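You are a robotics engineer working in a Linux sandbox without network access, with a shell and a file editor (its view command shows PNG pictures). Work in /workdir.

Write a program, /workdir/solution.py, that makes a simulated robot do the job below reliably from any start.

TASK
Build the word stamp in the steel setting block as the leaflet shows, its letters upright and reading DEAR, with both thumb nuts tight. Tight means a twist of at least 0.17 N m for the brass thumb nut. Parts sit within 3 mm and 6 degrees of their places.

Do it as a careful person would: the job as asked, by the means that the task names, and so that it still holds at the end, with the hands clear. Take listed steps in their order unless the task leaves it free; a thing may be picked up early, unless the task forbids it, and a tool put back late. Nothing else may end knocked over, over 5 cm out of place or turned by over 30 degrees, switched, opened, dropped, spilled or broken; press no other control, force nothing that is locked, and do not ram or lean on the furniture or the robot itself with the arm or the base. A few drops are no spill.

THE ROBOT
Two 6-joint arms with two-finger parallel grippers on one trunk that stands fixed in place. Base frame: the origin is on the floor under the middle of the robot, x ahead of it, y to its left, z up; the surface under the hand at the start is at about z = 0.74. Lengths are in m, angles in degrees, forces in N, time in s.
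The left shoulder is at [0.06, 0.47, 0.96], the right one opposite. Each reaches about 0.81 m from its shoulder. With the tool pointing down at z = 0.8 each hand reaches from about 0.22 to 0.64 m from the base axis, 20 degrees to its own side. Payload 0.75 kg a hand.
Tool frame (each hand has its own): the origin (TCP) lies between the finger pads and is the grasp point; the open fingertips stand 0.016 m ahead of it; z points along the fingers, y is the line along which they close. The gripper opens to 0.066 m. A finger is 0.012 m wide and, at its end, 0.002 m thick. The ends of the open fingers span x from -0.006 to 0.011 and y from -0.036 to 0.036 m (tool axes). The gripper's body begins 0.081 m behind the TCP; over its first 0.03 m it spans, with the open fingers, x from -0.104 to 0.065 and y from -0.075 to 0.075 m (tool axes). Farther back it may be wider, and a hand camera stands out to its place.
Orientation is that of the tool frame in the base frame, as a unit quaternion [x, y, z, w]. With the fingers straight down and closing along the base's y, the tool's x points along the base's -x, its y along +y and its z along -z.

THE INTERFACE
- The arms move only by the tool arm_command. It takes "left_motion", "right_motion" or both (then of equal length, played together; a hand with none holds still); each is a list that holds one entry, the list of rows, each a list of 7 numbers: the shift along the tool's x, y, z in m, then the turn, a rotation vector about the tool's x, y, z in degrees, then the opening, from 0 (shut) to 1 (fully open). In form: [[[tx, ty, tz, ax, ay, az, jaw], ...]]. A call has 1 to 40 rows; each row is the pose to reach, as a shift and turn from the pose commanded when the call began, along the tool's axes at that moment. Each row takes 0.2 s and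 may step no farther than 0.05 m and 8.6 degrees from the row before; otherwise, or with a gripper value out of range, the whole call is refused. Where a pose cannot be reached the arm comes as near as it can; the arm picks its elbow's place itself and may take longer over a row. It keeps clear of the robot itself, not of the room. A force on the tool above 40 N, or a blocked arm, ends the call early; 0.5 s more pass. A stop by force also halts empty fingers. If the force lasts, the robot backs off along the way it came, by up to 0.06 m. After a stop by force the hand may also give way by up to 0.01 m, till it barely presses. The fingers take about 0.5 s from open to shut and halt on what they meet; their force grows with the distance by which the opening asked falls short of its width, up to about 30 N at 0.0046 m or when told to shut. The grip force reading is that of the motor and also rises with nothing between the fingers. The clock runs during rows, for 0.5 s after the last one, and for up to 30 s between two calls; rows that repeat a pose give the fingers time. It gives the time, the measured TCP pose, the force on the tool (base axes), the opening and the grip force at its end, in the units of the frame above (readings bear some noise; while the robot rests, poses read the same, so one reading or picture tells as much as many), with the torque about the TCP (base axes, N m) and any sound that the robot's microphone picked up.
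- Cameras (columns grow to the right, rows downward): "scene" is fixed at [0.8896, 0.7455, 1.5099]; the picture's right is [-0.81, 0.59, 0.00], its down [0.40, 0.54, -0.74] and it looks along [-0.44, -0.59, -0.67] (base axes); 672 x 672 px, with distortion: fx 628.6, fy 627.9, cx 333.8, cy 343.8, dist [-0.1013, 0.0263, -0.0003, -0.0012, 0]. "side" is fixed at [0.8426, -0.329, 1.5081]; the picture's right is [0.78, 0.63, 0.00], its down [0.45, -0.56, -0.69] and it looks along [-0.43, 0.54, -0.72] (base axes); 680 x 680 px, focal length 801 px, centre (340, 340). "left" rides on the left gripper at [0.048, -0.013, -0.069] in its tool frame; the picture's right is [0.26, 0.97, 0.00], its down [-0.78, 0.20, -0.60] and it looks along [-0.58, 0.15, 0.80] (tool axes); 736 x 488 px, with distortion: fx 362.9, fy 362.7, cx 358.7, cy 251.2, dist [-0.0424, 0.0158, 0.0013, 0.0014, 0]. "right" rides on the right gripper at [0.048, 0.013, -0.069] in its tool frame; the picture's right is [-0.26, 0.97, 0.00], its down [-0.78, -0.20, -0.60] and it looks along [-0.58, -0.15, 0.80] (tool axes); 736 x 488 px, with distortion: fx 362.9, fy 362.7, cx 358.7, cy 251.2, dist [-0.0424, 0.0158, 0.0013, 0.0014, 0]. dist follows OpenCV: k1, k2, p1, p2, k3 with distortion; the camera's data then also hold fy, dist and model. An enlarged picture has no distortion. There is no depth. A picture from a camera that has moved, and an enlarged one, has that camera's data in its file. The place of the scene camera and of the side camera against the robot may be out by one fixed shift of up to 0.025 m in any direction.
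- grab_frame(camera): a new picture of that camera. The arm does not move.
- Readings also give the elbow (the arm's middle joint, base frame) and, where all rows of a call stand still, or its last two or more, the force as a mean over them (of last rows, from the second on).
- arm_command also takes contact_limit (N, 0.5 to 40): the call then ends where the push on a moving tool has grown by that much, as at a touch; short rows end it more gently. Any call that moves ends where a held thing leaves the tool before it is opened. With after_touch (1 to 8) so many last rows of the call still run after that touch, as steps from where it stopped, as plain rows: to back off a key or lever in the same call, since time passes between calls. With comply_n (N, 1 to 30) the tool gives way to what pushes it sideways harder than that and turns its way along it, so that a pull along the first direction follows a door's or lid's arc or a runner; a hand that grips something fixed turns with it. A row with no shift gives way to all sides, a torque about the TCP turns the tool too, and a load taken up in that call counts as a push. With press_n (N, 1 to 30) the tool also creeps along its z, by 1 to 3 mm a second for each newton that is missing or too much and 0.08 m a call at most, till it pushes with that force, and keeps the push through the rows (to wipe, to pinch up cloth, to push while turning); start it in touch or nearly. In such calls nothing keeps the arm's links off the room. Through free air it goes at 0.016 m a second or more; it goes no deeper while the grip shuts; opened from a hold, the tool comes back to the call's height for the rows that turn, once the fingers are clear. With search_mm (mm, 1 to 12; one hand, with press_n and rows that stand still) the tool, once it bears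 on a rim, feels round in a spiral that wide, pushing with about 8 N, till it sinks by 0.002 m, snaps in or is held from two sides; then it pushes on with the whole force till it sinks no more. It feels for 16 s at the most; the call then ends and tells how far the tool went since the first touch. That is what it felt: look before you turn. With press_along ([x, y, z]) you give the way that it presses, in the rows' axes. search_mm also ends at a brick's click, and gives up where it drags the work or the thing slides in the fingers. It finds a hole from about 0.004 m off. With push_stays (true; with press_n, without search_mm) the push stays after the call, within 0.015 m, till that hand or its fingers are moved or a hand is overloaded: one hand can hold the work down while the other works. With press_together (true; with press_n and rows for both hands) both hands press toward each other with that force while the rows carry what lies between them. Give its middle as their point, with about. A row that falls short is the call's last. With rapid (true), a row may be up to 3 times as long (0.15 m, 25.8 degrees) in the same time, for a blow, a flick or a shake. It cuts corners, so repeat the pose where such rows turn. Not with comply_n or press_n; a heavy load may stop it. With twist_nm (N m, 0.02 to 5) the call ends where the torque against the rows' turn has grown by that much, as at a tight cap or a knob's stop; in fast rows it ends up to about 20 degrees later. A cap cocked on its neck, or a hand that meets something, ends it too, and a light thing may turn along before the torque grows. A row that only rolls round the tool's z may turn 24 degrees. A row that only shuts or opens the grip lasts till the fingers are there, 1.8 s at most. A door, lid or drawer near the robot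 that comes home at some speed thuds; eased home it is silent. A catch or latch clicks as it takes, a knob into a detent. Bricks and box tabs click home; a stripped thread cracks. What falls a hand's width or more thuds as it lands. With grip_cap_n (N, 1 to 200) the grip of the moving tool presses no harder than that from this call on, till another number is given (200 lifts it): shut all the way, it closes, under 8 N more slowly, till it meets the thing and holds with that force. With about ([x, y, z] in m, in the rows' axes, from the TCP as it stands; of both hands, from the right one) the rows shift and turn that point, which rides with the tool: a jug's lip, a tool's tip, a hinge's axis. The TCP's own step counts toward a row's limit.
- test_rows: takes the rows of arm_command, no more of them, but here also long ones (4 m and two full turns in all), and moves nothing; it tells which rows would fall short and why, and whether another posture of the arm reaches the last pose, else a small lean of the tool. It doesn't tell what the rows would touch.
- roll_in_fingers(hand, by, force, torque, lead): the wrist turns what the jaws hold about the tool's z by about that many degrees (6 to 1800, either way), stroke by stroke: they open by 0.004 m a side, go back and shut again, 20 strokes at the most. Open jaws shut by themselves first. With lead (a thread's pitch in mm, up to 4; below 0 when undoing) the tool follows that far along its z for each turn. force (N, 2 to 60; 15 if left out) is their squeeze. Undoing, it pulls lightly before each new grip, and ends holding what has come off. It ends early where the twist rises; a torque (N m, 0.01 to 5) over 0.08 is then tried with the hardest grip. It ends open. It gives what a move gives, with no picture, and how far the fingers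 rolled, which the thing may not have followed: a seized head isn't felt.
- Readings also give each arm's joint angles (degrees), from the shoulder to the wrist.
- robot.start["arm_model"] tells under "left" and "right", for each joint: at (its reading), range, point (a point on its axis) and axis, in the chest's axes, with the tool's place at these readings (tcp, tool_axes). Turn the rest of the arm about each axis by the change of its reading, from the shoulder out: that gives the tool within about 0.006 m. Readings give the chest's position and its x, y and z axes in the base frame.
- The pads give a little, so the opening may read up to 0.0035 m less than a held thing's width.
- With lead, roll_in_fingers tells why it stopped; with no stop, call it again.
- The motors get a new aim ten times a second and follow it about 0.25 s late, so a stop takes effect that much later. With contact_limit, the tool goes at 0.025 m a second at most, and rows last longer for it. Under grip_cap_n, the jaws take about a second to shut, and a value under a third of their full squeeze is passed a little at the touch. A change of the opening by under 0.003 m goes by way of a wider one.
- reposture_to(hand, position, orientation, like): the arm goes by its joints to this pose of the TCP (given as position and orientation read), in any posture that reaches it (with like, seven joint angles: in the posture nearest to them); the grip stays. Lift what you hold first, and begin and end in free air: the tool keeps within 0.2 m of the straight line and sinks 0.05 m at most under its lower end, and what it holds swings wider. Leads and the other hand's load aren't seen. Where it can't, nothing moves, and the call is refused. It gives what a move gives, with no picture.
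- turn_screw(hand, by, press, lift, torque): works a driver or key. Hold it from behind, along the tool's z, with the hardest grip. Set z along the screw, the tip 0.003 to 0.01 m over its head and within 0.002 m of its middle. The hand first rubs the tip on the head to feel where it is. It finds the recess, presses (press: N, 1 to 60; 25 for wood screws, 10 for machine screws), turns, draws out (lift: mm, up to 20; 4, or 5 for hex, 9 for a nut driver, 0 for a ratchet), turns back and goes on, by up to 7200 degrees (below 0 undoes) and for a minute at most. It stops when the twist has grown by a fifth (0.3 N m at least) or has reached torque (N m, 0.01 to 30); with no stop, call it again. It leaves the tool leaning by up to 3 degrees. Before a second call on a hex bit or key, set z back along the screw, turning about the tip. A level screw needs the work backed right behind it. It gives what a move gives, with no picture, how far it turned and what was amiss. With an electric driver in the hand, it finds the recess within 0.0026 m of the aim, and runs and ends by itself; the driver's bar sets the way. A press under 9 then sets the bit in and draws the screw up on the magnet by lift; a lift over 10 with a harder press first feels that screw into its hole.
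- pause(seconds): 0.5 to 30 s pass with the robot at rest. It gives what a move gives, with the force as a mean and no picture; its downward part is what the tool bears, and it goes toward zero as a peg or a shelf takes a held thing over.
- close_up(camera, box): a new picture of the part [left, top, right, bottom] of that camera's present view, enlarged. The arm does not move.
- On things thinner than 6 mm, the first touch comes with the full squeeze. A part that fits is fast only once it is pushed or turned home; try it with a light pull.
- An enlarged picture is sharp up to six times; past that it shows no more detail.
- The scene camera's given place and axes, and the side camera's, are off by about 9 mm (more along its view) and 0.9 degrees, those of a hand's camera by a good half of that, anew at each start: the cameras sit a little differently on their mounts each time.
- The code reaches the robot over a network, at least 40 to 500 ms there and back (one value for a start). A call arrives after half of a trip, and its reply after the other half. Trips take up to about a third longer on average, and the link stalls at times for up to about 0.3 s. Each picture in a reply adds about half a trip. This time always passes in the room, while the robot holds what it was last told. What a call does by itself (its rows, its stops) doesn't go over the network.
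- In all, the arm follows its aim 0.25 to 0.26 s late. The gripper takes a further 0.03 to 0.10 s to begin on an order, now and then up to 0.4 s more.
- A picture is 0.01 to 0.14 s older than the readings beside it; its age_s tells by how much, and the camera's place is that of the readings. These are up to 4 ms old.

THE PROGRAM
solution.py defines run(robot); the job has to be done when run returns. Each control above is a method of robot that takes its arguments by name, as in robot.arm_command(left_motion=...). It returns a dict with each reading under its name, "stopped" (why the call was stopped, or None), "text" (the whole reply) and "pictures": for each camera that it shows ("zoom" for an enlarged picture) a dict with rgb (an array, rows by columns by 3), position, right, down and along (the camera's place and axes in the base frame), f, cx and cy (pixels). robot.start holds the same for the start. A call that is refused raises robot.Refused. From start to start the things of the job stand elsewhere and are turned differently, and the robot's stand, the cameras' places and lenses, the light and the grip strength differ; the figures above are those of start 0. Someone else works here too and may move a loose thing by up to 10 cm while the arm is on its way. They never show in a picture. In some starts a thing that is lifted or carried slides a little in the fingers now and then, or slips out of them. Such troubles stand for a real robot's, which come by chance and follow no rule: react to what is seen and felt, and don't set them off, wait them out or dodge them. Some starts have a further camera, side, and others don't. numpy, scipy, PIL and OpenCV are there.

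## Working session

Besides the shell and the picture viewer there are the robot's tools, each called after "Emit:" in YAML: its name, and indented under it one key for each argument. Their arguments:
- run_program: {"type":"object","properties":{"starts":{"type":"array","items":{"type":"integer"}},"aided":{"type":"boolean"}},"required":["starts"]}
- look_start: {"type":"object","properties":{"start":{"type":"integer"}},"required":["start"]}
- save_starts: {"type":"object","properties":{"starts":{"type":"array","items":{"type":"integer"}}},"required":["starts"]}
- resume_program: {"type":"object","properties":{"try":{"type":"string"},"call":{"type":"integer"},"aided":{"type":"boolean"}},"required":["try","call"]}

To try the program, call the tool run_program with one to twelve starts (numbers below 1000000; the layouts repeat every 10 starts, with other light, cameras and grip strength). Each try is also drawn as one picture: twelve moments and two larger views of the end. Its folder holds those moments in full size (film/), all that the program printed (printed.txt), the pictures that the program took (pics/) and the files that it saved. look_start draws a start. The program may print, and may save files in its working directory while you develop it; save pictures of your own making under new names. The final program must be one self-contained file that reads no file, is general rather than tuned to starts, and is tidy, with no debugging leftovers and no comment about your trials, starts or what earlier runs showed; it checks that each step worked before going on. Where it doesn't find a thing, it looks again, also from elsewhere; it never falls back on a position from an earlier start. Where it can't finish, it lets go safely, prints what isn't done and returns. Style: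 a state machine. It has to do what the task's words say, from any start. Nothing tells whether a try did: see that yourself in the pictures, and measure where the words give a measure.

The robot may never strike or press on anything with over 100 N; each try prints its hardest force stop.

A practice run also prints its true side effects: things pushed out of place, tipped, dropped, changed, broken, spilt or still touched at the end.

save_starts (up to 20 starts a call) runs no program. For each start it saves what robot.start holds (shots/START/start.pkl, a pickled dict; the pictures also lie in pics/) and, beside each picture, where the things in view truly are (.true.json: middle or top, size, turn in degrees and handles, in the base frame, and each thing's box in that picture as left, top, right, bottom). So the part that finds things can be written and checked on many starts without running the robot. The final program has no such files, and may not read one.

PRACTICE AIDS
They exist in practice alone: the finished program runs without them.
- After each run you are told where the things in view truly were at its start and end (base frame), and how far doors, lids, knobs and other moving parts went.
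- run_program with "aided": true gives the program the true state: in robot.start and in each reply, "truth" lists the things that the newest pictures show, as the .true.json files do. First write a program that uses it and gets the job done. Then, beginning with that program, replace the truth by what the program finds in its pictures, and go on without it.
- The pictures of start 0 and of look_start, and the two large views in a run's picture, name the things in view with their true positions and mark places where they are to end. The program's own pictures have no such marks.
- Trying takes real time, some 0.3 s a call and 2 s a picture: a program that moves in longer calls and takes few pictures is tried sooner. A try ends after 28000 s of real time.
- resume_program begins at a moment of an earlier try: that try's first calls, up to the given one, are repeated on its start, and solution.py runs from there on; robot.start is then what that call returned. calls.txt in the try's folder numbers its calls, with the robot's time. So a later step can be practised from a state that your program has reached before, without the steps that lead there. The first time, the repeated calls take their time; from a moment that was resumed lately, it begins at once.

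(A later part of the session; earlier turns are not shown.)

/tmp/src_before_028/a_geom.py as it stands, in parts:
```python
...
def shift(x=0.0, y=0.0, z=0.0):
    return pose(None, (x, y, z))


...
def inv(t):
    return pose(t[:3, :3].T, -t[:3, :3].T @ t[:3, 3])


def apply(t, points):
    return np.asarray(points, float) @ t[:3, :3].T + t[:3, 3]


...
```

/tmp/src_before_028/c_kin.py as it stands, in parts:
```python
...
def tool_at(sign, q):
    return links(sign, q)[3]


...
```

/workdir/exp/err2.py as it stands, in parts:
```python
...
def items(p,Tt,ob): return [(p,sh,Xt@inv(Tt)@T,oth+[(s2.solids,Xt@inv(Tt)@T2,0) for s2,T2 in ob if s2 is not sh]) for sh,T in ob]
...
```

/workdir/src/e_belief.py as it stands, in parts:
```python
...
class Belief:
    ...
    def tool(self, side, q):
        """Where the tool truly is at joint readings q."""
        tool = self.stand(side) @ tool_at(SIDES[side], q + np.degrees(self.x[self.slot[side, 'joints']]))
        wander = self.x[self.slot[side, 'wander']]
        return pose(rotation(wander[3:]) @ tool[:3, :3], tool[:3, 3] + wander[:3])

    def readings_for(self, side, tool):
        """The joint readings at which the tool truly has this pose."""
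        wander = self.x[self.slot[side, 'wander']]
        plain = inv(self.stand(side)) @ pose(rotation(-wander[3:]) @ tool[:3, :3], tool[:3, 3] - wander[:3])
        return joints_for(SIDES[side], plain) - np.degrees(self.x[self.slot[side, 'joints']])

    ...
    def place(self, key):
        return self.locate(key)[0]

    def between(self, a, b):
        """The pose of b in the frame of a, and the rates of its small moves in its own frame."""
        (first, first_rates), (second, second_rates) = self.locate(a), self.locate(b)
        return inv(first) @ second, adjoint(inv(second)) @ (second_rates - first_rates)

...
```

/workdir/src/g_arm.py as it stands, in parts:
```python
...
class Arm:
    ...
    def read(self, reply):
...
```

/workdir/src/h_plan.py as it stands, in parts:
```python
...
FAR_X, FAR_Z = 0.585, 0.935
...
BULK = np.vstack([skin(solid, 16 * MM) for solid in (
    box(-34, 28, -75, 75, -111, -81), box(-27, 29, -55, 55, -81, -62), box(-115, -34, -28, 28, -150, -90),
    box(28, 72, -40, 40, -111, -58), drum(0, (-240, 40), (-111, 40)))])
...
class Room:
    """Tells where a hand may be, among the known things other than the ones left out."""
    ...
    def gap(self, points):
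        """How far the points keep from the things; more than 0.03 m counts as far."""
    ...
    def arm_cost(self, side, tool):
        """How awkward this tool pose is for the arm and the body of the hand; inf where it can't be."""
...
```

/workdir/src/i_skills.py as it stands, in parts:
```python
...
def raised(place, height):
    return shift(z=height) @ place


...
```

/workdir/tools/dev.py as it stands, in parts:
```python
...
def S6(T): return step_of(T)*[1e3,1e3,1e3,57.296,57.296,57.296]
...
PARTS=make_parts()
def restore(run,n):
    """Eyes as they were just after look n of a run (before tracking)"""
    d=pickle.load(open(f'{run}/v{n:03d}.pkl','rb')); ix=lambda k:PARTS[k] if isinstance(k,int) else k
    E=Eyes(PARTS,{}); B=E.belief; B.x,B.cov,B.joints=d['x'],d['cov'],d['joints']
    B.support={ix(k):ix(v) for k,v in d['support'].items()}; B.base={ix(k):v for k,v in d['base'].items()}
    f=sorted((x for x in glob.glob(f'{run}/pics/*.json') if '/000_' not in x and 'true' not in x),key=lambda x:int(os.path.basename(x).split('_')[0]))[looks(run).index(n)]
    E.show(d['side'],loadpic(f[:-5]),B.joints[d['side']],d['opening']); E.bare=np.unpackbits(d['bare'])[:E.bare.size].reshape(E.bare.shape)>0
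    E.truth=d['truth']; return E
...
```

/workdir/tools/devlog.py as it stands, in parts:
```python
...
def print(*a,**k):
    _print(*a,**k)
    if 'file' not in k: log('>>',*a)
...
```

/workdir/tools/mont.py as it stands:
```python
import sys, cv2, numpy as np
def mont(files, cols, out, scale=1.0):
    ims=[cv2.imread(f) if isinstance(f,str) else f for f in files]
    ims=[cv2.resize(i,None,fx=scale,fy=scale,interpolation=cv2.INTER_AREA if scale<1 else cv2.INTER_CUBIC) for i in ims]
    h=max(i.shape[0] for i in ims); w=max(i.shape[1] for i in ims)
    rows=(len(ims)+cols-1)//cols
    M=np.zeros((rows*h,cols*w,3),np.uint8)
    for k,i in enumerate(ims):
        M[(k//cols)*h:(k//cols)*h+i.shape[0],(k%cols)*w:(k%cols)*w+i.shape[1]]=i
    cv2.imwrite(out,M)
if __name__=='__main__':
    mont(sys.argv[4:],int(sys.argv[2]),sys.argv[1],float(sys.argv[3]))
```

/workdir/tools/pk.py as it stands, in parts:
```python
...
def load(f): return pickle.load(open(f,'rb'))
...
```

```bash
cd /workdir && head -24 runs/029_start30/log.txt | cut -c1-220; echo; grep -n "#31[0-9]\|#32[01]" runs/024_start30/log.txt | cut -c1-200; cat tools/dev.py; cat src/d_parts.py
```

```text
  look v320 left 
h 0.003228737687789529 sag [ 0.04 -1.11 -0.42  0.06 -0.16  0.2 ]
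start q5 36.7 lag 0.30 Tz 0.002 off [ 0.25 -1.47  1.53] aim-q [ 0.19  0.45 -0.53 -0.03  0.16] F [-5.2  4.4  9.2] w 23.2 g 33 []
  look v321 left 
SEE start [True, True, True] nut on handle [54.39 -0.58 14.22 -0.13 -0.83] in hand [-0.96  0.15 21.22] block [483.52 107.27  78.23]
   #322 t614 l arm_ xyz [492.1 158.1 815. ] F [1.17 0.43 0.79] w 23.5 g 33 
   #323 t616 l arm_ xyz [491.8 157.6 814.9] F [ 2.66 -1.44  0.62] w 23.3 g 33 
first q5 -149.5 lag -0.51 Tz -0.032 off [-2.77  0.45  0.27] aim-q [ 0.23 -0.97 -0.33  0.05  0.18] F [ 4.  -1.5  0.8] w 23.3 g 33 []
   #324 t617 l arm_ xyz [491.5 157.5 815.1] F [ 3.59 -2.15  1.56] w 23.3 g 33 
   #325 t619 l arm_ xyz [490.6 157.4 814.5] F [ 3.39 -2.31 -0.29] w 33.5 g 0 
open q5 -149.9 lag -0.13 Tz -0.041 off [-1.6   0.15 -0.1 ] aim-q [ 0.11 -1.43 -0.04 -0.01  0.09] F [ 3.4 -2.6  0. ] w 33.5 g 0 []
   #326 t621 l arm_ xyz [489.4 158.2 814.2] F [ 3.12 -2.19 -0.08] w 33.5 g 0 
   #327 t624 l arm_ xyz [487.9 158.3 813. ] F [ 0.78 -0.6  -1.1 ] w 33.5 g 0 
back q5 149.9 lag 0.07 Tz 0.072 off [ 1.2  -0.66 -1.54] aim-q [ 0.03 -1.29 -0.62 -0.06  0.13] F [-0.4 -0.2 -1.5] w 33.5 g 0 []
  look v328 left 
SEE stroke 0 [True, True, True] nut on handle [53.8   0.12 15.59  1.19 -1.21] in hand [ 1.61 -1.52 18.87] block [483.45 107.37  78.27]
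   #329 t627 l arm_ xyz [488.1 158.2 815.8] F [-0.54  0.65 -1.32] w 33.5 g 0 
   #330 t628 l arm_ xyz [489.  158.4 815.5] F [ 3.59 -2.55 -0.8 ] w 33.5 g 0 
wiggle q5 149.9 lag 0.05 Tz -0.022 off [ 0.87  0.41 -0.41] aim-q [ 0.06 -1.54 -0.42 -0.05  0.1 ] F [ 5.8 -1.6 -1.3] w 33.5 g 0 []
   #331 t630 l arm_ xyz [489.3 158.7 815.6] F [ 4.14 -2.7  -0.06] w 24.0 g 9 
shut q5 150.0 lag 0.01 Tz 0.018 off [ 1.03  0.81 -0.31] aim-q [ 0.06 -1.55 -0.38  0.08  0.07] F [ 3.5 -3.  -0.1] w 24.0 g 9 []
   #332 t632 l arm_ xyz [490.  158.  816.5] F [ 0.2  -0.04  0.14] w 23.5 g 9 
turn q5 50.5 lag -0.49 Tz -0.018 off [ 1.15 -0.3   0.62] aim-q [ 0.09 -1.09 -0.66  0.1   0.2 ] F [-3.3  2.6 -0.7] w 23.5 g 9 []
   #333 t634 l arm_ xyz [489.9 157.2 816.8] F [ 0.75 -0.4  -0.22] w 23.5 g 9 

754:   #310 t586 l arm_ xyz [488.8 156.6 829.7] F [ 1.05 -0.58  1.3 ] w 23.7 g 33 
756:   #311 t588 l arm_ xyz [488.  157.  826.8] F [-4.21  2.81  0.08] w 23.7 g 33 
758:   #312 t589 l arm_ xyz [488.1 157.  826.5] F [0.28 0.   1.29] w 23.7 g 33 
760:   #313 t590 l arm_ xyz [487.3 157.8 823.4] F [-1.63  1.28  0.61] w 23.7 g 33 
762:   #314 t592 l arm_ xyz [487.4 157.7 823. ] F [-0.06  0.25  1.42] w 23.7 g 33 
764:   #315 t593 l arm_ xyz [487.  157.9 821. ] F [-1.54  1.75  1.88] w 23.7 g 32 
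766:   #316 t595 l arm_ xyz [487.7 157.7 820.1] F [-0.48  0.74  2.23] w 23.7 g 34 
768:   #317 t596 l arm_ xyz [488.5 158.  816.5] F [ 1.25 -0.31  1.55] w 23.5 g 33 
770:   #318 t597 l arm_ xyz [488.8 158.1 816.6] F [-2.56  2.76  5.11] w 23.2 g 33 
772:   #319 t599 l arm_ xyz [489.3 158.  816.4] F [-3.39  3.03  8.59] w 23.2 g 33 
775:   #320 t658 l roll xyz [491.6 161.9 819.5] F [ 3.7  -1.28 -0.11] w 66.0 g 0 
800:   #321 t730 l roll xyz [491.6 154.5 799.2] F [ 2.11 -1.19  0.15] w 65.9 g 0 the twist at the wrist rose to the torque asked for
import sys,json,pickle,glob,time,os
sys.path.insert(0,'/workdir/tools')
from mont import mont
for f in sorted(glob.glob('/workdir/src/[a-z]_*.py')): exec(compile(open(f).read(),f,'exec'))
np.set_printoptions(precision=2,suppress=True,linewidth=170)
def loadpic(base):
    d=json.load(open(base+'.json')); d['rgb']=cv2.imread(base+'.png')[:,:,::-1]; return Picture(d)
def loadpk(f):
    d=pickle.load(open(f,'rb')); return Picture(d['pic']),d['r']
def truepose(x,y,yaw,z=0.74): return shift(x,y,z)@turn('z',yaw)
def draw(pic,items,scale=1,others=(),img=None):
    im=cv2.resize(pic.rgb[:,:,::-1].astype(np.uint8),None,fx=scale,fy=scale,interpolation=cv2.INTER_CUBIC) if img is None else img
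    im=np.ascontiguousarray(im)
    for shape,place in items:
        e=Edges(pic,shape,place,others,3,piece_px=7)
        if not e.count: continue
        g,w=e.match(np.zeros(e.count),1.0)
        for p,ww in zip(e.origin,w):
            cv2.circle(im,tuple(int(round(v*16)) for v in (p+.5)*scale-.5),16,(0,255,0) if ww>0.15 else (255,0,255),-1,cv2.LINE_AA,4)
    return im
def overlay(eyes,scale=1):
    B=eyes.belief; im=draw(eyes.picture,[(eyes.fingers,B.between(eyes.camera,eyes.side)[0])],scale)
    for p in eyes.parts:
        if B.knows(p): im=draw(eyes.picture,[(p.look.shape,B.between(eyes.camera,p)[0])],scale,eyes.screens(B,[p]),im)
    return im
def P6(v): return pose_of(np.r_[np.array(v[:3])*MM,np.radians(v[3:6])])
def S6(T): return step_of(T)*[1e3,1e3,1e3,57.296,57.296,57.296]
def toolof(r,side): return pose(Rotation.from_quat(r[side+'_orientation']).as_matrix(),r[side+'_position'])
NAMES={'steel setting block':0,'letter frame':1,'red stamp handle':2,'letter block':3,'brass thumb nut':7,'stamp leaflet':9}
def layout(s):
    """true poses of the parts of a layout, in make_parts order"""
    best={}
    for st in (s%10,s%10+10):
        for f in sorted(glob.glob(f'/workdir/shots/{st}/pics/*.true.json')):
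            T=json.load(open(f))['things']
            for n,i in NAMES.items():
                L=[truepose(*t['centre'][:2],t['yaw']) for t in T if t['name']==n]
                if len(L)>len(best.get(i,[])): best[i]=L
    return [t for i in sorted(best) for t in best[i]]
def errors(eyes,truth):
    out=[]
    for i,p in enumerate(eyes.parts):
        if not eyes.belief.knows(p): out.append('--'); continue
        if i>=len(truth): out.append('(%.3f,%.3f,%.0f)'%(*eyes.belief.place(p)[:2,3],yaw_of(eyes.belief.place(p)))); continue
        T=eyes.belief.place(p); c=[truth[7],truth[8]] if i in(7,8) else [truth[i]]
        t=min(c,key=lambda t:np.linalg.norm((t-T)[:3,3])); d=(T-t)[:3,3]*1e3
        out.append('%.1f,%.1f,%.0f'%(d[0],d[1],wrap(yaw_of(T)-yaw_of(t),p.look.period)))
    return ' | '.join(out)
PARTS=make_parts()
def restore(run,n):
    """Eyes as they were just after look n of a run (before tracking)"""
    d=pickle.load(open(f'{run}/v{n:03d}.pkl','rb')); ix=lambda k:PARTS[k] if isinstance(k,int) else k
    E=Eyes(PARTS,{}); B=E.belief; B.x,B.cov,B.joints=d['x'],d['cov'],d['joints']
    B.support={ix(k):ix(v) for k,v in d['support'].items()}; B.base={ix(k):v for k,v in d['base'].items()}
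    f=sorted((x for x in glob.glob(f'{run}/pics/*.json') if '/000_' not in x and 'true' not in x),key=lambda x:int(os.path.basename(x).split('_')[0]))[looks(run).index(n)]
    E.show(d['side'],loadpic(f[:-5]),B.joints[d['side']],d['opening']); E.bare=np.unpackbits(d['bare'])[:E.bare.size].reshape(E.bare.shape)>0
    E.truth=d['truth']; return E
def looks(run): return sorted(int(os.path.basename(f)[1:-4]) for f in glob.glob(run+'/v*.pkl'))


# ---------------------------------------------------------------- the parts (mm)

WORD = 'DEAR'
PITCH, STUD_X = 21.5, 54.0
POCKET_FLOOR, FRAME_TOP, STUD_TIP = 10.0, 13.9, 50.0
LETTER_NECK, LETTER_TOP, PLATE_TOP, NUT_TOP = 17.0, 31.0, 9.7, 14.0
LETTER_SEAT = FRAME_TOP - LETTER_NECK
PLATE_SEAT = LETTER_SEAT + LETTER_TOP
NUT_SEAT = PLATE_SEAT + PLATE_TOP
NUT_WIDTH, THREAD_PITCH, THREAD_LENGTH = 25.0, 1.0, 6.0
FINGERTIP = 16.0
FOOT_BAR = [(-6.7, -10.1), (6.7, -10.1), (6.7, -8.55), (-6.7, -8.55)]
GLYPHS = {
    'D': [[(-5.3, 7.8), (-5.3, -5.2), (0.8, -5.2), (2.6, -4.8), (4.2, -3.9), (5.9, -1.7), (6.4, 0.6), (6.2, 3.4),
           (5.0, 5.7), (3.8, 6.8), (1.9, 7.5), (-0.6, 7.8)],
          [(-2.6, 5.8), (-0.1, 5.8), (2.3, 5.0), (3.4, 3.7), (3.8, 1.3), (3.4, -1.0), (1.5, -2.9), (-0.7, -3.2),
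           (-2.6, -3.2)]],
    'E': [[(-4.9, 7.8), (-4.9, -5.2), (5.9, -5.2), (5.9, -3.2), (-2.2, -3.2), (-2.2, 0.4), (4.9, 0.4), (4.9, 2.4),
           (-2.2, 2.4), (-2.2, 5.8), (5.5, 5.8), (5.5, 7.8)]],
    'A': [[(-1.5, 7.7), (-6.3, -5.3), (-3.6, -5.3), (-2.4, -2.0), (2.6, -2.0), (3.8, -5.3), (6.5, -5.3), (1.7, 7.7)],
          [(0.1, 5.7), (2.0, 0.0), (-1.8, 0.0)]],
    'R': [[(-5.7, 7.7), (-5.7, -5.3), (-3.0, -5.3), (-3.0, -0.4), (0.3, -0.4), (3.4, -5.3), (6.3, -5.3), (2.9, 0.1),
           (4.9, 1.3), (5.7, 2.7), (5.7, 4.6), (5.0, 6.2), (4.0, 7.0), (2.0, 7.7)],
          [(-3.0, 5.6), (1.9, 5.5), (2.9, 4.5), (2.9, 2.9), (1.7, 1.8), (-3.0, 1.8)]],
}


class Look:
    """How to find one sort of part.

    face: the height of its top face; spots: points on that face; paint(colours, which): whether the
    colours at those spots that show suit it; period: the turn after which it looks the same; grain
    (mm) and yaw_step: how finely to scan; faintest: the least answer of a scan that is followed up.
    """

    def __init__(self, shape, face, spots, paint, period, grain, yaw_step, faintest):
        self.yaws, self.surest = np.arange(0, period, yaw_step), 0.5
        self.shape, self.face, self.paint = shape, face, paint
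        self.spots = np.array([(x, y, face) for x, y in spots]) * MM
        self.period, self.grain, self.yaw_step, self.faintest = period, grain, yaw_step, faintest
        self.corners = np.vstack([solid.points for solid in shape.solids])
        self.size = np.ptp(self.corners[:, :2], axis=0).max()


def grey(colours, _):
    return np.median(np.ptp(colours, axis=1) / (colours.max(axis=1) + 25)) < 0.3


def red(colours, _):
    r, g, b = colours.T + 5
    return np.mean((r > 1.3 * g) & (g - b < 0.15 * (r - b))) > 0.6


def brass(colours, _):
    r, g, b = colours.T + 5
    return np.mean((g - b > 0.55 * (r - b)) & (g < 1.12 * r) & (b < 0.92 * g)) > 0.6


def wall(axis, length, top, bevel, *faces):
    """A wall along axis between two faces (place, inward), whose inward faces are bevelled at the top."""
    section = [(at - inward * back, z) for at, inward in faces for back, z in ((0, 0), (0, top - 1.3), (bevel, top))]
    return hull([(end, across, z) if axis == 'x' else (across, end, z)
                 for across, z in section for end in (-length / 2, length / 2)])


def block_look():
    lines = (rectangle(160, 62, 16) + rectangle(160, 62, 2.7) + uprights(160, 62, 2.7, 16) + rectangle(133.8, 41.4, 16)
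             + rectangle(130.8, 38.8, POCKET_FLOOR) + rectangle(86, 22.8, POCKET_FLOOR))
    solids = [box(-80, 80, -31, 31, 0, POCKET_FLOOR)]
    for end in (-1, 1):
        solids += [wall('x', 160, 16, 1.3, (31 * end, 0), (19.4 * end, -end)),
                   wall('y', 62, 16, 1.5, (80 * end, 0), (65.4 * end, -end))]
    spots = itertools.product(range(-70, 71, 14), (-26, 26))
    return Look(Shape(lines, solids=solids), 16, spots, grey, 180, 2.5, 3, 0.13)


def frame_look():
    lines = rectangle(130, 38, FRAME_TOP) + rectangle(130, 38, 0) + uprights(130, 38, 0, FRAME_TOP)
    for slot in range(4):
        lines += rectangle(16.9, 18.7, FRAME_TOP - 1.3, (slot - 1.5) * PITCH)
    studs = (-STUD_X, STUD_X)
    solids = [wall('y', 38, FRAME_TOP, 0.9, (x - 2.3, -1), (x + 2.3, 1)) for x in (-PITCH, 0, PITCH)]
    for end in (-1, 1):
        solids += [wall('x', 130, FRAME_TOP, 0.9, (19 * end, 0), (9.35 * end, -end)),
                   wall('y', 38, FRAME_TOP, 0.9, (65 * end, 0), (40.7 * end, -end)),
                   drum(STUD_X * end, (0, 3), (45, 3), (STUD_TIP, 1.2))]
    shape = Shape(lines, rods=[(x, 3, 16, 44) for x in studs], solids=solids)
    return Look(shape, FRAME_TOP, itertools.product(range(-60, 61, 12), (-15, 15)), grey, 180, 2.0, 3, 0.13)


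def letter_look(letter):
    lines = (rectangle(19.6, 24, LETTER_TOP) + rectangle(20, 24, LETTER_NECK) + uprights(20, 24, LETTER_NECK, 30)
             + rectangle(16, 17.8, 2.3) + uprights(16, 17.8, 2.3, LETTER_NECK))
    strokes = GLYPHS[letter] + [FOOT_BAR]
    for stroke in strokes:
        lines += outline(stroke, LETTER_TOP)
    spots = list(itertools.product(np.arange(-8, 8.1, 1), np.arange(-10.3, 10, 1)))
    inked = np.array([sum(cv2.pointPolygonTest(np.float32(s), p, False) > 0 for s in strokes) % 2 for p in spots])

    def printed(colours, which):
        light = colours.mean(axis=1)
        return light.std() > 8 and inked[which].std() > 0 and np.corrcoef(light, inked[which])[0, 1] < -0.72

    solids = [box(-10, 10, -12, 12, LETTER_NECK, LETTER_TOP), box(-8, 8, -8.9, 8.9, 0, LETTER_NECK)]
    return Look(Shape(lines, solids=solids), LETTER_TOP, spots, printed, 360, 1.0, 12, 0.15)


def handle_look():
    lines = rectangle(130, 28, PLATE_TOP) + rectangle(130, 28, 0) + uprights(130, 28, 0, PLATE_TOP)
    knob = drum(0, *[(43.8 + 13.2 * np.sin(a), 13.2 * np.cos(a)) for a in np.radians([-70, -35, 0, 35, 70])])
    shape = Shape(lines, rings=[(x, PLATE_TOP, 3.3) for x in (-STUD_X, STUD_X)], balls=[(43.8, 13.2)],
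                  solids=[box(-65, 65, -14, 14, 0, PLATE_TOP), drum(0, (0, 10), (35, 8)), knob])
    return Look(shape, PLATE_TOP, itertools.product(range(-60, 61, 12), (-10, 10)), red, 180, 2.0, 3, 0.13)


def nut_look():
    shape = Shape(rings=[(0, NUT_TOP, 11.95), (0, NUT_TOP, 3.35), (0, 4, 12.4)], rods=[(0, 12.5, 5, 13)],
                  solids=[drum(0, (4, 12.3), (NUT_TOP, 12.0))])
    spots = [(r * np.cos(a), r * np.sin(a)) for r in (6, 9.5) for a in np.radians(np.arange(0, 360, 30))]
    return Look(shape, NUT_TOP, spots, brass, 1, 1.0, 1, 0.2)


def leaflet_look():
    ends = (-200, 200)
    lines = rectangle(400, 194, 4) + [((x, -97, 4), (x, 54.6, 265)) for x in ends]
    board = hull([(x, y + back, z) for x in ends for y, z in ((-97, 4), (54.6, 265)) for back in (0, 2)])
    props = hull([(x, y, z) for x in (-135, 135) for y, z in ((-94, 4), (85, 4), (25, 205))])
    spots = itertools.product((-190, -175, -160, 160, 175, 190), range(-80, 90, 20))
    look = Look(Shape(lines, solids=[board, props, box(-200, 200, -97, 97, 0, 4)]), 4, spots, grey, 360, 4, 3, 0.05)
    look.yaws, look.surest = np.arange(-120, -59, 3), 0.75
    return look


def fingers_shape(opening):
    """The two fingers in the tool frame at this opening (m)."""
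    lines, solids = [], []
    for sign in (-1, 1):
        def at(x, y, z):
            return x, sign * (opening / MM / 2 - 0.15 + y), z

        front, outer, back = at(9, 0, 16), at(9, 1.7, 16), at(-0.9, 0, 16)
        lines += [(front, outer), (front, back), (outer, at(17.5, 18.1, -24)), (back, at(-14.5, 3.7, -24))]
        waist = [at(x, y, -34) for x in (19.6, -18) for y in (4.6, 22.3)]
        root = [at(x, y, z) for x in (29, -27) for y in (6, 27) for z in (-47, -62)]
        solids += [hull([front, outer, back, at(-0.9, 1.7, 16)] + waist), hull(waist + root)]
    return Shape(lines, solids=solids)


class Hold:
    """A way to grip a part: the fingertips reach deep mm past the point at, with this turn and lean.

    Only a final hold will do for putting the part into its seat.
    """

    def __init__(self, at, deep, yaw, lean, width, cost=0.0, final=True):
        self.tool = (shift(*np.multiply(at, MM)) @ turn('z', yaw) @ turn('y', 180 + lean)
                     @ shift(-1.2 * MM, 0, (deep - FINGERTIP) * MM))
        self.width, self.cost, self.final = width * MM, cost, final


class Part:
    """A thing of the job. mouth: how far (mm) over its seat it first meets what it goes into."""

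    def __init__(self, name, look, holds=(), mouth=0.0):
        self.name, self.look, self.holds, self.mouth = name, look, holds, mouth * MM
        self.bulk, self.berth = look.shape.solids, 0.0

    def __repr__(self):
        return self.name


def make_parts():
    """The block, the frame, the handle, the letters in their order, the two nuts and the leaflet."""
    leans = (0, -10, 10, -20, 20, -30, 30, -40, 40)
    block = Part('setting block', block_look())
    frame = Part('frame', frame_look(),
                 [Hold((x, 0, 10), 3.5, yaw, lean, 38, abs(x) / 25)
                  for x in (0, -20, 20) for yaw in (0, 180) for lean in leans], mouth=16 - POCKET_FLOOR)
    handle = Part('handle', handle_look(),
                  [Hold((x, 0, 6), 3.5, yaw, lean, 28) for x, yaw in ((-18, 0), (18, 180)) for lean in leans],
                  mouth=STUD_TIP - PLATE_SEAT)
    letter_holds = [Hold((0, 0, 24), 4.5, yaw, lean, 20 if yaw % 180 else 24, final=not yaw % 180)
                    for yaw in (0, 90, 180, 270) for lean in leans]
    letters = [Part('letter ' + letter, letter_look(letter), letter_holds, mouth=FRAME_TOP - LETTER_SEAT)
               for letter in WORD]
    nut, nut_holds = nut_look(), [Hold((0, 0, 9), 4, yaw, lean, NUT_WIDTH, final=not lean)
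                                  for yaw in range(0, 360, 30) for lean in (0, -12, 12, -22, 22, -32, 32)]
    nuts = [Part(name + ' nut', nut, nut_holds, mouth=STUD_TIP - NUT_SEAT) for name in ('first', 'second')]
    leaflet = Part('leaflet', leaflet_look())
    leaflet.bulk = [hull([(x, y, z) for x in (-200, 200) for y, z in ((-99, 0), (97, 0), (97, 4), (55, 266))])]
    leaflet.berth = 4 * MM
    return [block, frame, handle] + letters + nuts + [leaflet]
```

View /workdir/runs/031_start30/v320.jpg

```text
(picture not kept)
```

```bash
cd /workdir && python -c "
import pickle
d=pickle.load(open('runs/024_start30/s319_SCREW.pkl','rb')); print(d['move'], d.keys())
"; grep -n "nut_holds" -A2 /tmp/src_before_028/d_parts.py; grep -n "move first nut" runs/024_start30/log.txt; cat src/f_eyes.py
```

```text
(7, 'left', 0, 1, array([[1.    , 0.    , 0.    , 0.054 ],
       [0.    , 1.    , 0.    , 0.    ],
       [0.    , 0.    , 1.    , 0.0375],
       [0.    , 0.    , 0.    , 1.    ]])) dict_keys(['x', 'cov', 'support', 'base', 'joints', 'bare', 'arms', 'hands', 'done', 'state', 'move'])
186:    nut, nut_holds = nut_look(), [Hold((0, 0, 9), 4.5, yaw, lean, 25, final=not lean)
187-                                  for yaw in range(0, 360, 30) for lean in (0, -12, 12, -22, 22, -32, 32)]
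188:    nuts = [Part(name + ' nut', nut, nut_holds, mouth=STUD_TIP - NUT_SEAT) for name in ('first', 'second')]
189-    leaflet = Part('leaflet', leaflet_look())
190-    leaflet.bulk = [hull([(x, y, z) for x in (-200, 200) for y, z in ((-99, 0), (97, 0), (97, 4), (55, 266))])]
699:  move first nut left hold [-0.   0.  20.5  0.   0. ] -> frame [54.   0.  37.5  0.   0.   0. ]


# ---------------------------------------------------------------- looking

ZONE = (0.22, 0.6), (-0.3, 0.42)
CELL = 2 * MM


def around(at, radius):
    return (at[0] - radius, at[0] + radius), (at[1] - radius, at[1] + radius)


class Eyes:
    """Reads the hand cameras' pictures into the belief."""

    def __init__(self, parts, mounts):
        self.parts = parts
        self.belief = Belief(parts)
        for side, mount in mounts.items():
            self.belief.support[side, 'mount'], self.belief.base[side, 'mount'] = side, mount
        self.picture = self.side = self.camera = self.fingers = None
        xs, ys = np.meshgrid(*(np.arange(low, high, CELL) for low, high in ZONE))
        self.cells = np.dstack([xs, ys, np.full(xs.shape, TABLE_Z)])
        self.bare = np.zeros(self.cells.shape[:2], bool)

    def show(self, side, picture, q, opening):
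        """Makes this picture, taken at joint readings q, the one that is looked at."""
        self.picture, self.side, self.camera = picture, side, (side, 'mount')
        self.fingers = fingers_shape(opening)
        self.belief.arm_at(side, q)

    def screens(self, belief, but=()):
        """What may hide edges in the picture: the fingers and the known parts."""
        back = inv(belief.place(self.camera))
        bodies = [(self.fingers.solids, back @ belief.place(self.side), 0.8 * MM)]
        return bodies + [(part.look.shape.solids, back @ belief.place(part), 0.5 * MM)
                         for part in self.parts if part not in but and belief.knows(part)]

    def riders(self, part):
        """The part and all that rests on it."""
        return [part] + [other for other in self.parts if part in self.belief.stack(other)[:-1]]

    def gauge_fingers(self):
        """Finds the empty fingers in the picture, which tells how the camera sits on the hand."""
        place, cov = self.belief.expect(self.camera, self.side)
        cov = cov + spread(0.3, 0.1)
        sight = Sight(self.picture, self.fingers, place, cov, hunt(self.picture, self.fingers, place, cov, []), [])
        if sight.score < 0.5:
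            return False
        self.belief.learn(self.camera, self.side, sight, 0.05)
        return True

    def sight(self, belief, part, slack, pinned=False, least=0.3):
        """The part as seen near where the belief has it, give or take slack; None if it isn't there."""
        place, cov = belief.expect(self.camera, part)
        cov = cov + slack + spread(0.2, 0.2)
        cloud = cov
        if pinned:
            ray = unit(inv(place)[:3, 3])
            pin = np.diag([0, 0, 0, 0, 0, np.radians(part.look.yaw_step) ** -2])
            pin[:3, :3] = (np.eye(3) - np.outer(ray, ray)) / (1.2 * part.look.grain * MM) ** 2
            cloud = np.linalg.inv(np.linalg.inv(cov) + pin)
        shape, others = part.look.shape, self.screens(belief, [part])
        sight = Sight(self.picture, shape, place, cov, hunt(self.picture, shape, place, cloud, others), others)
        if sight.score < part.look.surest or sight.share < least:
            return None
        plain = not pinned and (sight.score > 0.8 or belief.support[part] != TABLE)
        return sight if plain or self.painted(part.look, sight.place, others) else None

    def painted(self, look, place, others):
        spots = apply(place, look.spots)
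        pixels = self.picture.pixels(spots)
        which = self.picture.inside(pixels) & unhidden(spots, others + [(look.shape.solids, place, -0.3 * MM)])
        return which.mean() > 0.15 and look.paint(self.picture.sample(pixels[which][None])[0], which)

    def agrees(self, part, sight):
        """Takes in a sight if it suits the belief; tells whether it did."""
        trial = self.belief.copy()
        suits = trial.learn(self.camera, part, sight, part.look.size) < 20
        if suits:
            self.belief = trial
        return suits

    def confirm(self, part, least=0.3):
        """Whether the part shows where it is believed to be, which sharpens the belief."""
        sight = self.sight(self.belief, part, spread(0, 0), least=least)
        return bool(sight) and self.agrees(part, sight)

    def track(self, part, slack, least=0.3):
        """Updates a part that may have moved by about slack; tells whether it was seen."""
        sight = self.sight(self.belief, part, slack, least=least)
        if sight and not self.agrees(part, sight):
            self.belief.loosen(part, slack)
            self.belief.learn(self.camera, part, sight, part.look.size)
        return bool(sight)

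    def in_view(self, part):
        """Whether most of the part would show in the picture, were it where it is believed to be."""
        edges = Edges(self.picture, part.look.shape, self.belief.between(self.camera, part)[0],
                      self.screens(self.belief, [part]), 1)
        return edges.count > 0.8 * edges.possible

    def doubt(self, part, side, tool):
        """How roughly (m) one picture from this tool pose would place a part that stands level."""
        back = inv(tool @ self.belief.between(side, (side, 'mount'))[0])
        bodies = [(self.fingers.solids, back @ tool, 2 * MM)]
        for other in self.parts:
            if other is not part and self.belief.knows(other):
                held = self.belief.support[other] == side
                place = tool @ self.belief.between(side, other)[0] if held else self.belief.place(other)
                bodies.append((other.look.shape.solids, back @ place, 2 * MM))
        place = back @ self.belief.place(part)
        edges = Edges(self.picture, part.look.shape, place, bodies, 1)
        if edges.count < 8:
            return np.inf
        rates = edges.rates(place)[0][:, [0, 1, 5]] / (1, 1, 0.06)
        return np.sqrt(np.trace(np.linalg.inv(rates.T @ rates + np.eye(3))))

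    def find(self, part, bounds, tries=3, height=0.0, prior=ON_TABLE):
        """Seeks a part at this height over the table, within bounds (x and y ranges); tells whether it was seen."""
        camera, table = self.belief.place(self.camera), self.belief.place(TABLE)
        others, best = self.screens(self.belief, self.riders(part)), None
        for guess in scan(self.picture, part.look, inv(camera) @ table @ shift(z=height), bounds, others, tries):
            trial = self.belief.copy()
            trial.seat(part, TABLE, inv(table) @ camera @ guess, prior)
            if self.taken(trial, part):
                continue
            sight = self.sight(trial, part, spread(0, 0), pinned=True)
            if sight and sight.score > 0.62 and (best is None or sight.score * sight.share ** 0.5 > best[0]):
                best = sight.score * sight.share ** 0.5, trial, sight
        if best is None:
            return False
        _, trial, sight = best
        if self.belief.support.get(part) == TABLE:
            sight = self.same_way(part, sight, trial)
            if self.agrees(part, sight):
                return True
        trial.learn(self.camera, part, sight, part.look.size)
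        self.belief = trial
        return True

    def taken(self, trial, part):
        """Whether another part is known to stand where the trial has this one."""
        core = apply(trial.place(part), (0, 0, 7 * MM))
        return any(solid.distance(apply(inv(trial.place(other)), core)) < 4 * MM
                   for other in self.parts if other not in self.riders(part) and trial.knows(other)
                   for solid in other.bulk)

    def same_way(self, part, sight, trial):
        """Of the turns at which a part looks the same, takes the one nearest to its believed turn."""
        turned = yaw_of(inv(sight.place) @ self.belief.between(self.camera, part)[0])
        flip = turn('z', turned - wrap(turned, part.look.period))
        trial.base[part] = trial.base[part] @ flip
        carry = adjoint(flip)
        sight.place, sight.info, sight.pull = sight.place @ flip, carry.T @ sight.info @ carry, carry.T @ sight.pull
        return sight

    def map_table(self):
        """Notes which of the table's cells in view are bare: of even colour, or taken only by the job's parts."""
        points = apply(inv(self.belief.place(self.camera)), self.cells)
        pixels, ranges = self.picture.pixels(points), np.linalg.norm(points, axis=2)
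        seen = self.picture.inside(pixels, 6) & (points[..., 2] > 0.5 * ranges)
        fingers, *parts = [(solids, place, 5 * MM) for solids, place, _ in self.screens(self.belief, self.parts[-1:])]
        seen[seen] = unhidden(points[seen], [fingers])
        if seen.any():
            blur = 0.6 * CELL * self.picture.f[0] / np.median(ranges[seen])
            flat = self.picture.sample(pixels, cv2.GaussianBlur(self.picture.rgb, (0, 0), blur))
            light, dark = cv2.dilate(flat, None), cv2.erode(flat, None)
            even = (light - dark).max(axis=2) < 0.18 * (25 + light.max(axis=2))
            self.bare[seen] = even[seen] | ~unhidden(points[seen], parts)

    def at_cells(self, grid, points):
        """The values of a grid over the table's cells under these points."""
        columns, rows = np.rint((points[:, :2] - self.cells[0, 0, :2]) / CELL).astype(int).T
        return grid[rows.clip(0, len(grid) - 1), columns.clip(0, grid.shape[1] - 1)]
```

```bash
cd /workdir && cat > /tmp/t.py <<'E'
exec(open('/workdir/tools/dev.py').read())
E=restore('runs/031_start30',320); B=E.belief; P=PARTS
print('frame',S6(B.place(P[1])),'nut',S6(B.place(P[7])),'hand',S6(B.place('left')), B.joints['left'])
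print({k:v for k,v in B.support.items()})
seat=shift(.054,0,.0375); tool=B.place(P[1])@seat@P[7].holds[0].tool
print(S6(tool), B.readings_for('left',tool))
room=Room(B,P,[P[7]])
q=B.readings_for('left',tool)
for a in range(-160,161,20):
    t=B.tool('left',np.r_[q[:5],a]); bulk=apply(t,BULK)
    print(a,room.arm_cost('left',t),room.gap(bulk),bulk[bulk[:,2]<FAR_Z,0].max(), t[:3,3]*1e3)
print(S6(B.place(P[-1])))
E
python /tmp/t.py
```

```text
frame [482.89 107.17 749.59   0.56  -0.88  78.47] nut [495.04 161.19 791.21   1.26  -0.11   0.88] hand [ 493.63  160.61  813.25    1.39 -178.76   -0.8 ] [35.15 45.31 66.93  2.23 68.52 36.75]
{('left', 'mount'): 'left', ('right', 'mount'): 'right', leaflet: 'table', setting block: 'table', frame: setting block, letter D: frame, letter A: frame, letter R: frame, first nut: 'left', handle: frame, letter E: frame, second nut: 'table'}
[ 493.61  160.32  809.   -113.33  138.79    0.8 ] [ 35.65  44.97  68.44   0.91  66.34 115.33]
-160 0.001156583346869899 1.0 0.573800618953963 [493.61 160.32 809.  ]
-140 0.001156583346869899 1.0 0.5673817994628718 [493.61 160.32 809.  ]
-120 0.001156583346869899 1.0 0.5752229096296985 [493.61 160.32 809.  ]
-100 0.001156583346869899 1.0 0.5731825165184625 [493.61 160.32 809.  ]
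-80 0.001156583346869899 0.025370466453946697 0.5727327872149215 [493.61 160.32 809.  ]
-60 0.001156583346869899 1.0 0.5709786497167698 [493.61 160.32 809.  ]
-40 0.001156583346869899 1.0 0.5739397475523816 [493.61 160.32 809.  ]
-20 0.001156583346869899 0.0255143802978598 0.5794461366764515 [493.61 160.32 809.  ]
0 6.45511948712336 1.0 0.6019364339730475 [493.61 160.32 809.  ]
20 15.567221930185866 1.0 0.6113025688199114 [493.61 160.32 809.  ]
40 13.49263238031466 1.0 0.6094871628926648 [493.61 160.32 809.  ]
60 13.922085484950426 0.025757496669018446 0.6098738407002694 [493.61 160.32 809.  ]
80 2.8129762997572505 1.0 0.5961789876631918 [493.61 160.32 809.  ]
100 0.001156583346869899 0.03303921512590591 0.5754431506982112 [493.61 160.32 809.  ]
120 0.6404847542915548 0.008008397863191439 0.5716947789591813 [493.61 160.32 809.  ]
140 inf -0.002321215984233401 0.572575266798338 [493.61 160.32 809.  ]
160 inf -0.0034299271287668263 0.5712787821007976 [493.61 160.32 809.  ]
[394.47 470.69 739.28  -0.11  -0.02 -89.9 ]
```

```bash
cd /workdir && cat >> /tmp/t.py <<'E'
d=pickle.load(open('runs/024_start30/s319_SCREW.pkl','rb')); a=d['arms']['left']; print(a['aim'],a['q'],a['sag'],a['jaw'])
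for h in (0,.004):
    tool=raised(B.place(P[1])@seat,h)@P[7].holds[0].tool; q=B.readings_for('left',tool); print(q,tool_at(1,q)[:3,3]*1e3,tool_at(1,q+a['sag'])[:3,3]*1e3)
print(tool_at(1,a['aim'])[:3,3]*1e3, tool_at(1,B.joints['left'])[:3,3]*1e3, np.degrees(B.x[B.slot['left','joints']]))
print(S6(B.between('left',P[7])[0]), S6(inv(P[7].holds[0].tool)))
E
python /tmp/t.py | tail -5; ls runs/031_start30 runs/031_start30/*/; cat runs/031_start30/printed.txt | head
```

```text
[35.35 45.76 66.4   2.2  68.69 37.05] [35.25 45.33 66.7   2.16 68.78 37.09] [ 0.04 -1.11 -0.42  0.06 -0.16  0.2 ] 0
[ 35.65  44.97  68.44   0.91  66.34 115.33] [489.35 158.54 811.17] [493.6  154.8  823.57]
[ 35.64  44.62  68.29   0.91  66.84 115.32] [489.34 158.54 815.16] [493.51 154.86 827.57]
[489.38 156.68 813.86] [489.43 158.74 815.5 ] [ 0.51  0.24 -0.3  -1.67  0.49 -0.49]
[ -1.89   0.36  22.     0.01 178.65  -1.15] [   1.2    0.    21.    -0.  -180.    -0. ]
runs/031_start30:
calls.txt
film
film.png
log.txt
pics
printed.txt
solution.py
v320.jpg
v320.pkl

runs/031_start30/film/:
00_609s.png
01_609s.png
02_609s.png
03_609s.png
04_609s.png
05_609s.png
06_613s.png
07_613s.png
08_613s.png
09_613s.png
10_613s.png
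11_613s.png

runs/031_start30/pics/:
367_left.json
367_left.png
Traceback (most recent call last):
  File "solution.py", line 2143, in run
    try: _run(robot)
         ~~~~^^^^^^^
  File "solution.py", line 2150, in _run
    job.hands.start_thread(job.move)
```

```bash
cd /workdir && tail -75 runs/029_start30/solution.py | cut -c1-260
```

```text
    job.eyes.bare=np.unpackbits(d['bare'])[:job.eyes.bare.size].reshape(job.eyes.bare.shape)>0
    for s,a in job.hands.arms.items():
        a.mount=B.base[s,'mount']
        if 'arms' in d: vars(a).update({k:v for k,v in d['arms'][s].items() if k not in('q','tool')})
    if 'arms' in d:
        vars(job.hands).update(d['hands']); job.done=[P[i] for i in d['done']]; m=d['move']
        if m:
            if isinstance(m[2],int): h=P[m[0]].holds[m[2]]
            else: h=Hold((0,0,0),0,0,0,0); vars(h).update(m[2])
            job.move=Move(P[m[0]],m[1],h,ix(m[3]),m[4])
        job.hands.look(m[1] if m else 'left')
    return job,d
for _st in State:
    if hasattr(Job,_st.name.lower()):
        _wrap(Job,_st.name.lower(),(lambda s,r:log('  move',_mv(s.move))) if _st.name=='CHOOSE' else None,(lambda n:lambda s:(log('==',n,s.move.part if s.move else '','at',_N[0],'cpu %.0f'%time.process_time()),_dump(s,n)))(_st.name))
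_ti=Trouble.__init__
def _t(self,*a): log('!! TROUBLE',*a); _ti(self,*a)
Trouble.__init__=_t
_run=run
def run(robot):
    try: _run(robot)
    finally: _flush()


def _run(robot):
    job,d=load_job(robot,'024_start30','s319_SCREW'); H=job.hands; move=job.move; part=move.part; side=move.side; arm=H.arms[side]
    def want(h,dx=1*MM,a=None):
        q=H.belief.readings_for(side,raised(H.goal(move),h)@move.hold.tool)
        return H.belief.readings_for(side,H.belief.tool(side,np.r_[q[:5],a])@shift(-dx))
    def off(h):
        return apply(inv(H.belief.place(side)),(raised(H.goal(move),h)@move.hold.tool)[:3,3])*1e3
    def Tz(): return np.array(arm.reply[side+'_wrist_torque'])@arm.tool[:3,2]
    def st(tag):
        r=arm.reply; F=np.array(r[side+'_ft_force'])
        log(tag,'q5 %.1f lag %.2f'%(arm.q[5],arm.aim[5]-arm.q[5]),'Tz %.3f'%Tz(),'off',off(h),'aim-q',(arm.aim-arm.q)[:5],'F',F,'w %.1f g %.0f'%(arm.opening*1e3,r[side+'_gripper_force']),[l for l in r['text'].split('\n') if 'sound' in l or 'crack' in l or 'hea
    def see(tag):
        H.look(side); B=H.belief.copy(); keep=H.eyes.belief; H.eyes.belief=B
        B.seat(part,job.frame,raised(move.place,h),spread((.7,.7,1.5),(1,1,0.1)))
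        B.loosen((side,'wander'),spread(1,.3))
        ok=[bool(H.eyes.confirm(p,.04)) for p in (job.block,job.handle,part)]
        rel=H.eyes.belief.between(job.handle,part)[0]
        log('SEE',tag,ok,'nut on handle',S6(rel)[:5],'in hand',S6(H.eyes.belief.between(side,part)[0])[:3],'block',S6(H.eyes.belief.place(job.block))[[0,1,5]])
        _flush(); H.eyes.belief=keep
        return rel[2,3]-PLATE_TOP*MM if ok[2] else h
    def roll(q,angle):
        first=True
        while first or abs(angle-arm.aim[5])>.01:
            first=False
            by=np.clip(angle-arm.aim[5],-160,160); n=int(abs(by)/22)+1
            aims=[np.r_[q[:5]+arm.sag[:5],arm.aim[5]+by*i/n] for i in range(n+1)]
            s=arm.visit(aims+[aims[-1]]*2)
            if s: raise Trouble(s)
    h=-H.offset(part,H.goal(move))[0][2]; log('h',h,'sag',arm.sag); st('start'); h=see('start')
    a0,a1=150*arm.sign,-150*arm.sign
    roll(want(h-2*MM,0,a1),a1); st('first')
    tight=False
    for k in range(9):
        q=want(h+1*MM,1*MM,a0); roll(q,arm.aim[5]); arm.grip(.033); st('open')
        roll(q,a0); st('back')
        arm.sag[:5]=(arm.aim-arm.q)[:5]
        h=see('stroke %d'%k)
        if np.abs(off(h+MM)-(1,0,0)).max()>1.5:
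            q=want(h+1*MM,1*MM,a0); roll(q,a0-40*arm.sign); roll(q,a0); st('wiggle')
        if tight: break
        arm.grip(0,grip_cap_n=10); st('shut')
        for a in np.linspace(a0,a1,4)[1:]:
            roll(want(h-1*MM,0,a0),a); st('turn')
            if abs(arm.aim[5]-arm.q[5])>1.15: tight=True; break
    arm.grip(0,grip_cap_n=200); st('shut')
    for k in range(30):
        arm.visit([arm.aim-np.r_[0,0,0,0,0,2*arm.sign]]*3); st('fine')
        if abs(Tz())>.7: break
    see('end')
    arm.visit([np.r_[arm.aim[:5],arm.q[5]]]*3); st('eased')
    arm.grip(.033); st('open'); H.go(side,raised(H.belief.place(side),.05)); see('up')
```

View /workdir/runs/031_start30/film.png

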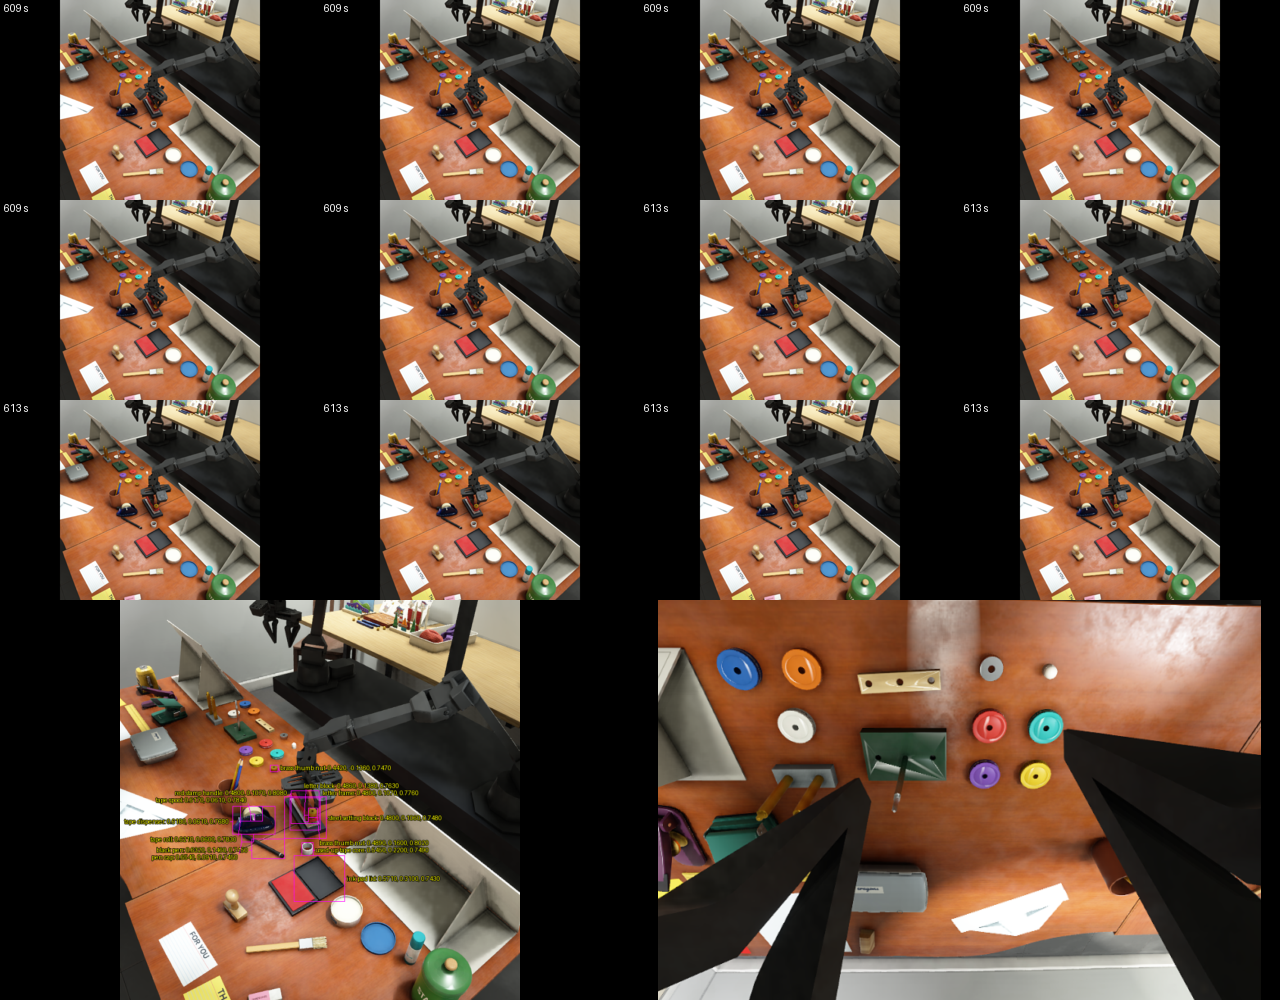

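```bash
cd /workdir && cat exp/t_plan3.py && time python exp/t_plan3.py
```

```text
exec(open('/workdir/tools/dev.py').read())
for s in range(10):
    T=layout(s); E=Eyes(PARTS,{}); B=E.belief; E.bare[:]=True
    for p,t in zip(PARTS,T): B.seat(p,TABLE,shift(z=-.74)@t,spread(0,0))
    if len(T)<10: print('no leaflet')
    block,frame,handle=PARTS[:3]
    B.seat(frame,block,shift(z=.01),spread(0,0))
    t=time.time(); room=Room(B,PARTS,[block,frame]); o=overreach(room,B.place(block)); way=plan_draw(E,room,block) if o>.006 else np.zeros(3)
    print(s,'over %.1f'%(o*1e3),None if way is None else way*1e3,'%.1fs'%(time.time()-t),end=' ')
    if way is None:
        way=plan_draw(E,Room(B,PARTS,PARTS[:7]),block); print('later',way*1e3,end=' ')
    B.nudge(block,shift(*way)@B.place(block),spread(0,0))
    for i,p in enumerate(PARTS[3:7]): B.seat(p,frame,shift((i-1.5)*.0215,0,-.0031),spread(0,0))
    B.seat(handle,frame,shift(z=.0279),spread(0,0))
    for end in(-1,1):
        t=time.time(); room=Room(B,PARTS,PARTS[7:9]); m=plan_screwing(room,PARTS[7],frame,shift(end*.054,0,.0376))
        print(m and (m.side,np.round(room.sector(m.side,B.place(frame)@m.place@m.hold.tool)).tolist()),'%.1fs'%(time.time()-t),end=' ')
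    print()
0 over -4.6 [0. 0. 0.] 0.0s ('left', [-6.0, -156.0]) 0.5s ('left', [154.0, -156.0]) 1.5s 
1 over -17.4 [0. 0. 0.] 0.0s ('left', [154.0, -156.0]) 1.5s ('left', [163.0, -167.0]) 1.6s 
2 over 28.2 [-15.    25.98   0.  ] 0.2s ('left', [155.0, -155.0]) 1.2s ('left', [153.0, -167.0]) 1.5s 
no leaflet
3 over 32.9 [-17.    29.44   0.  ] 0.3s ('left', [12.0, -158.0]) 0.6s ('left', [161.0, -159.0]) 1.4s 
no leaflet
4 over 33.6 [-20.7   26.97   0.  ] 0.4s ('left', [159.0, -161.0]) 1.5s ('left', [167.0, -153.0]) 1.4s 
no leaflet
5 over -41.9 [0. 0. 0.] 0.0s ('left', [162.0, -158.0]) 1.3s ('left', [162.0, -168.0]) 1.5s 
no leaflet
6 over 28.6 [-15.    25.98   0.  ] 0.3s ('left', [155.0, -155.0]) 1.5s ('left', [19.0, -161.0]) 0.7s 
7 over 17.1 [-9.   15.59  0.  ] 0.5s ('right', [-156.0, 154.0]) 1.5s ('left', [-4.0, -154.0]) 0.6s 
8 over -85.4 [0. 0. 0.] 0.0s ('left', [163.0, -157.0]) 1.7s ('left', [165.0, -155.0]) 1.6s 
9 over -59.2 [0. 0. 0.] 0.0s ('left', [162.0, -158.0]) 1.6s ('left', [162.0, -168.0]) 1.7s 
real	0m29.585s
user	0m29.228s
sys	0m0.117s
```

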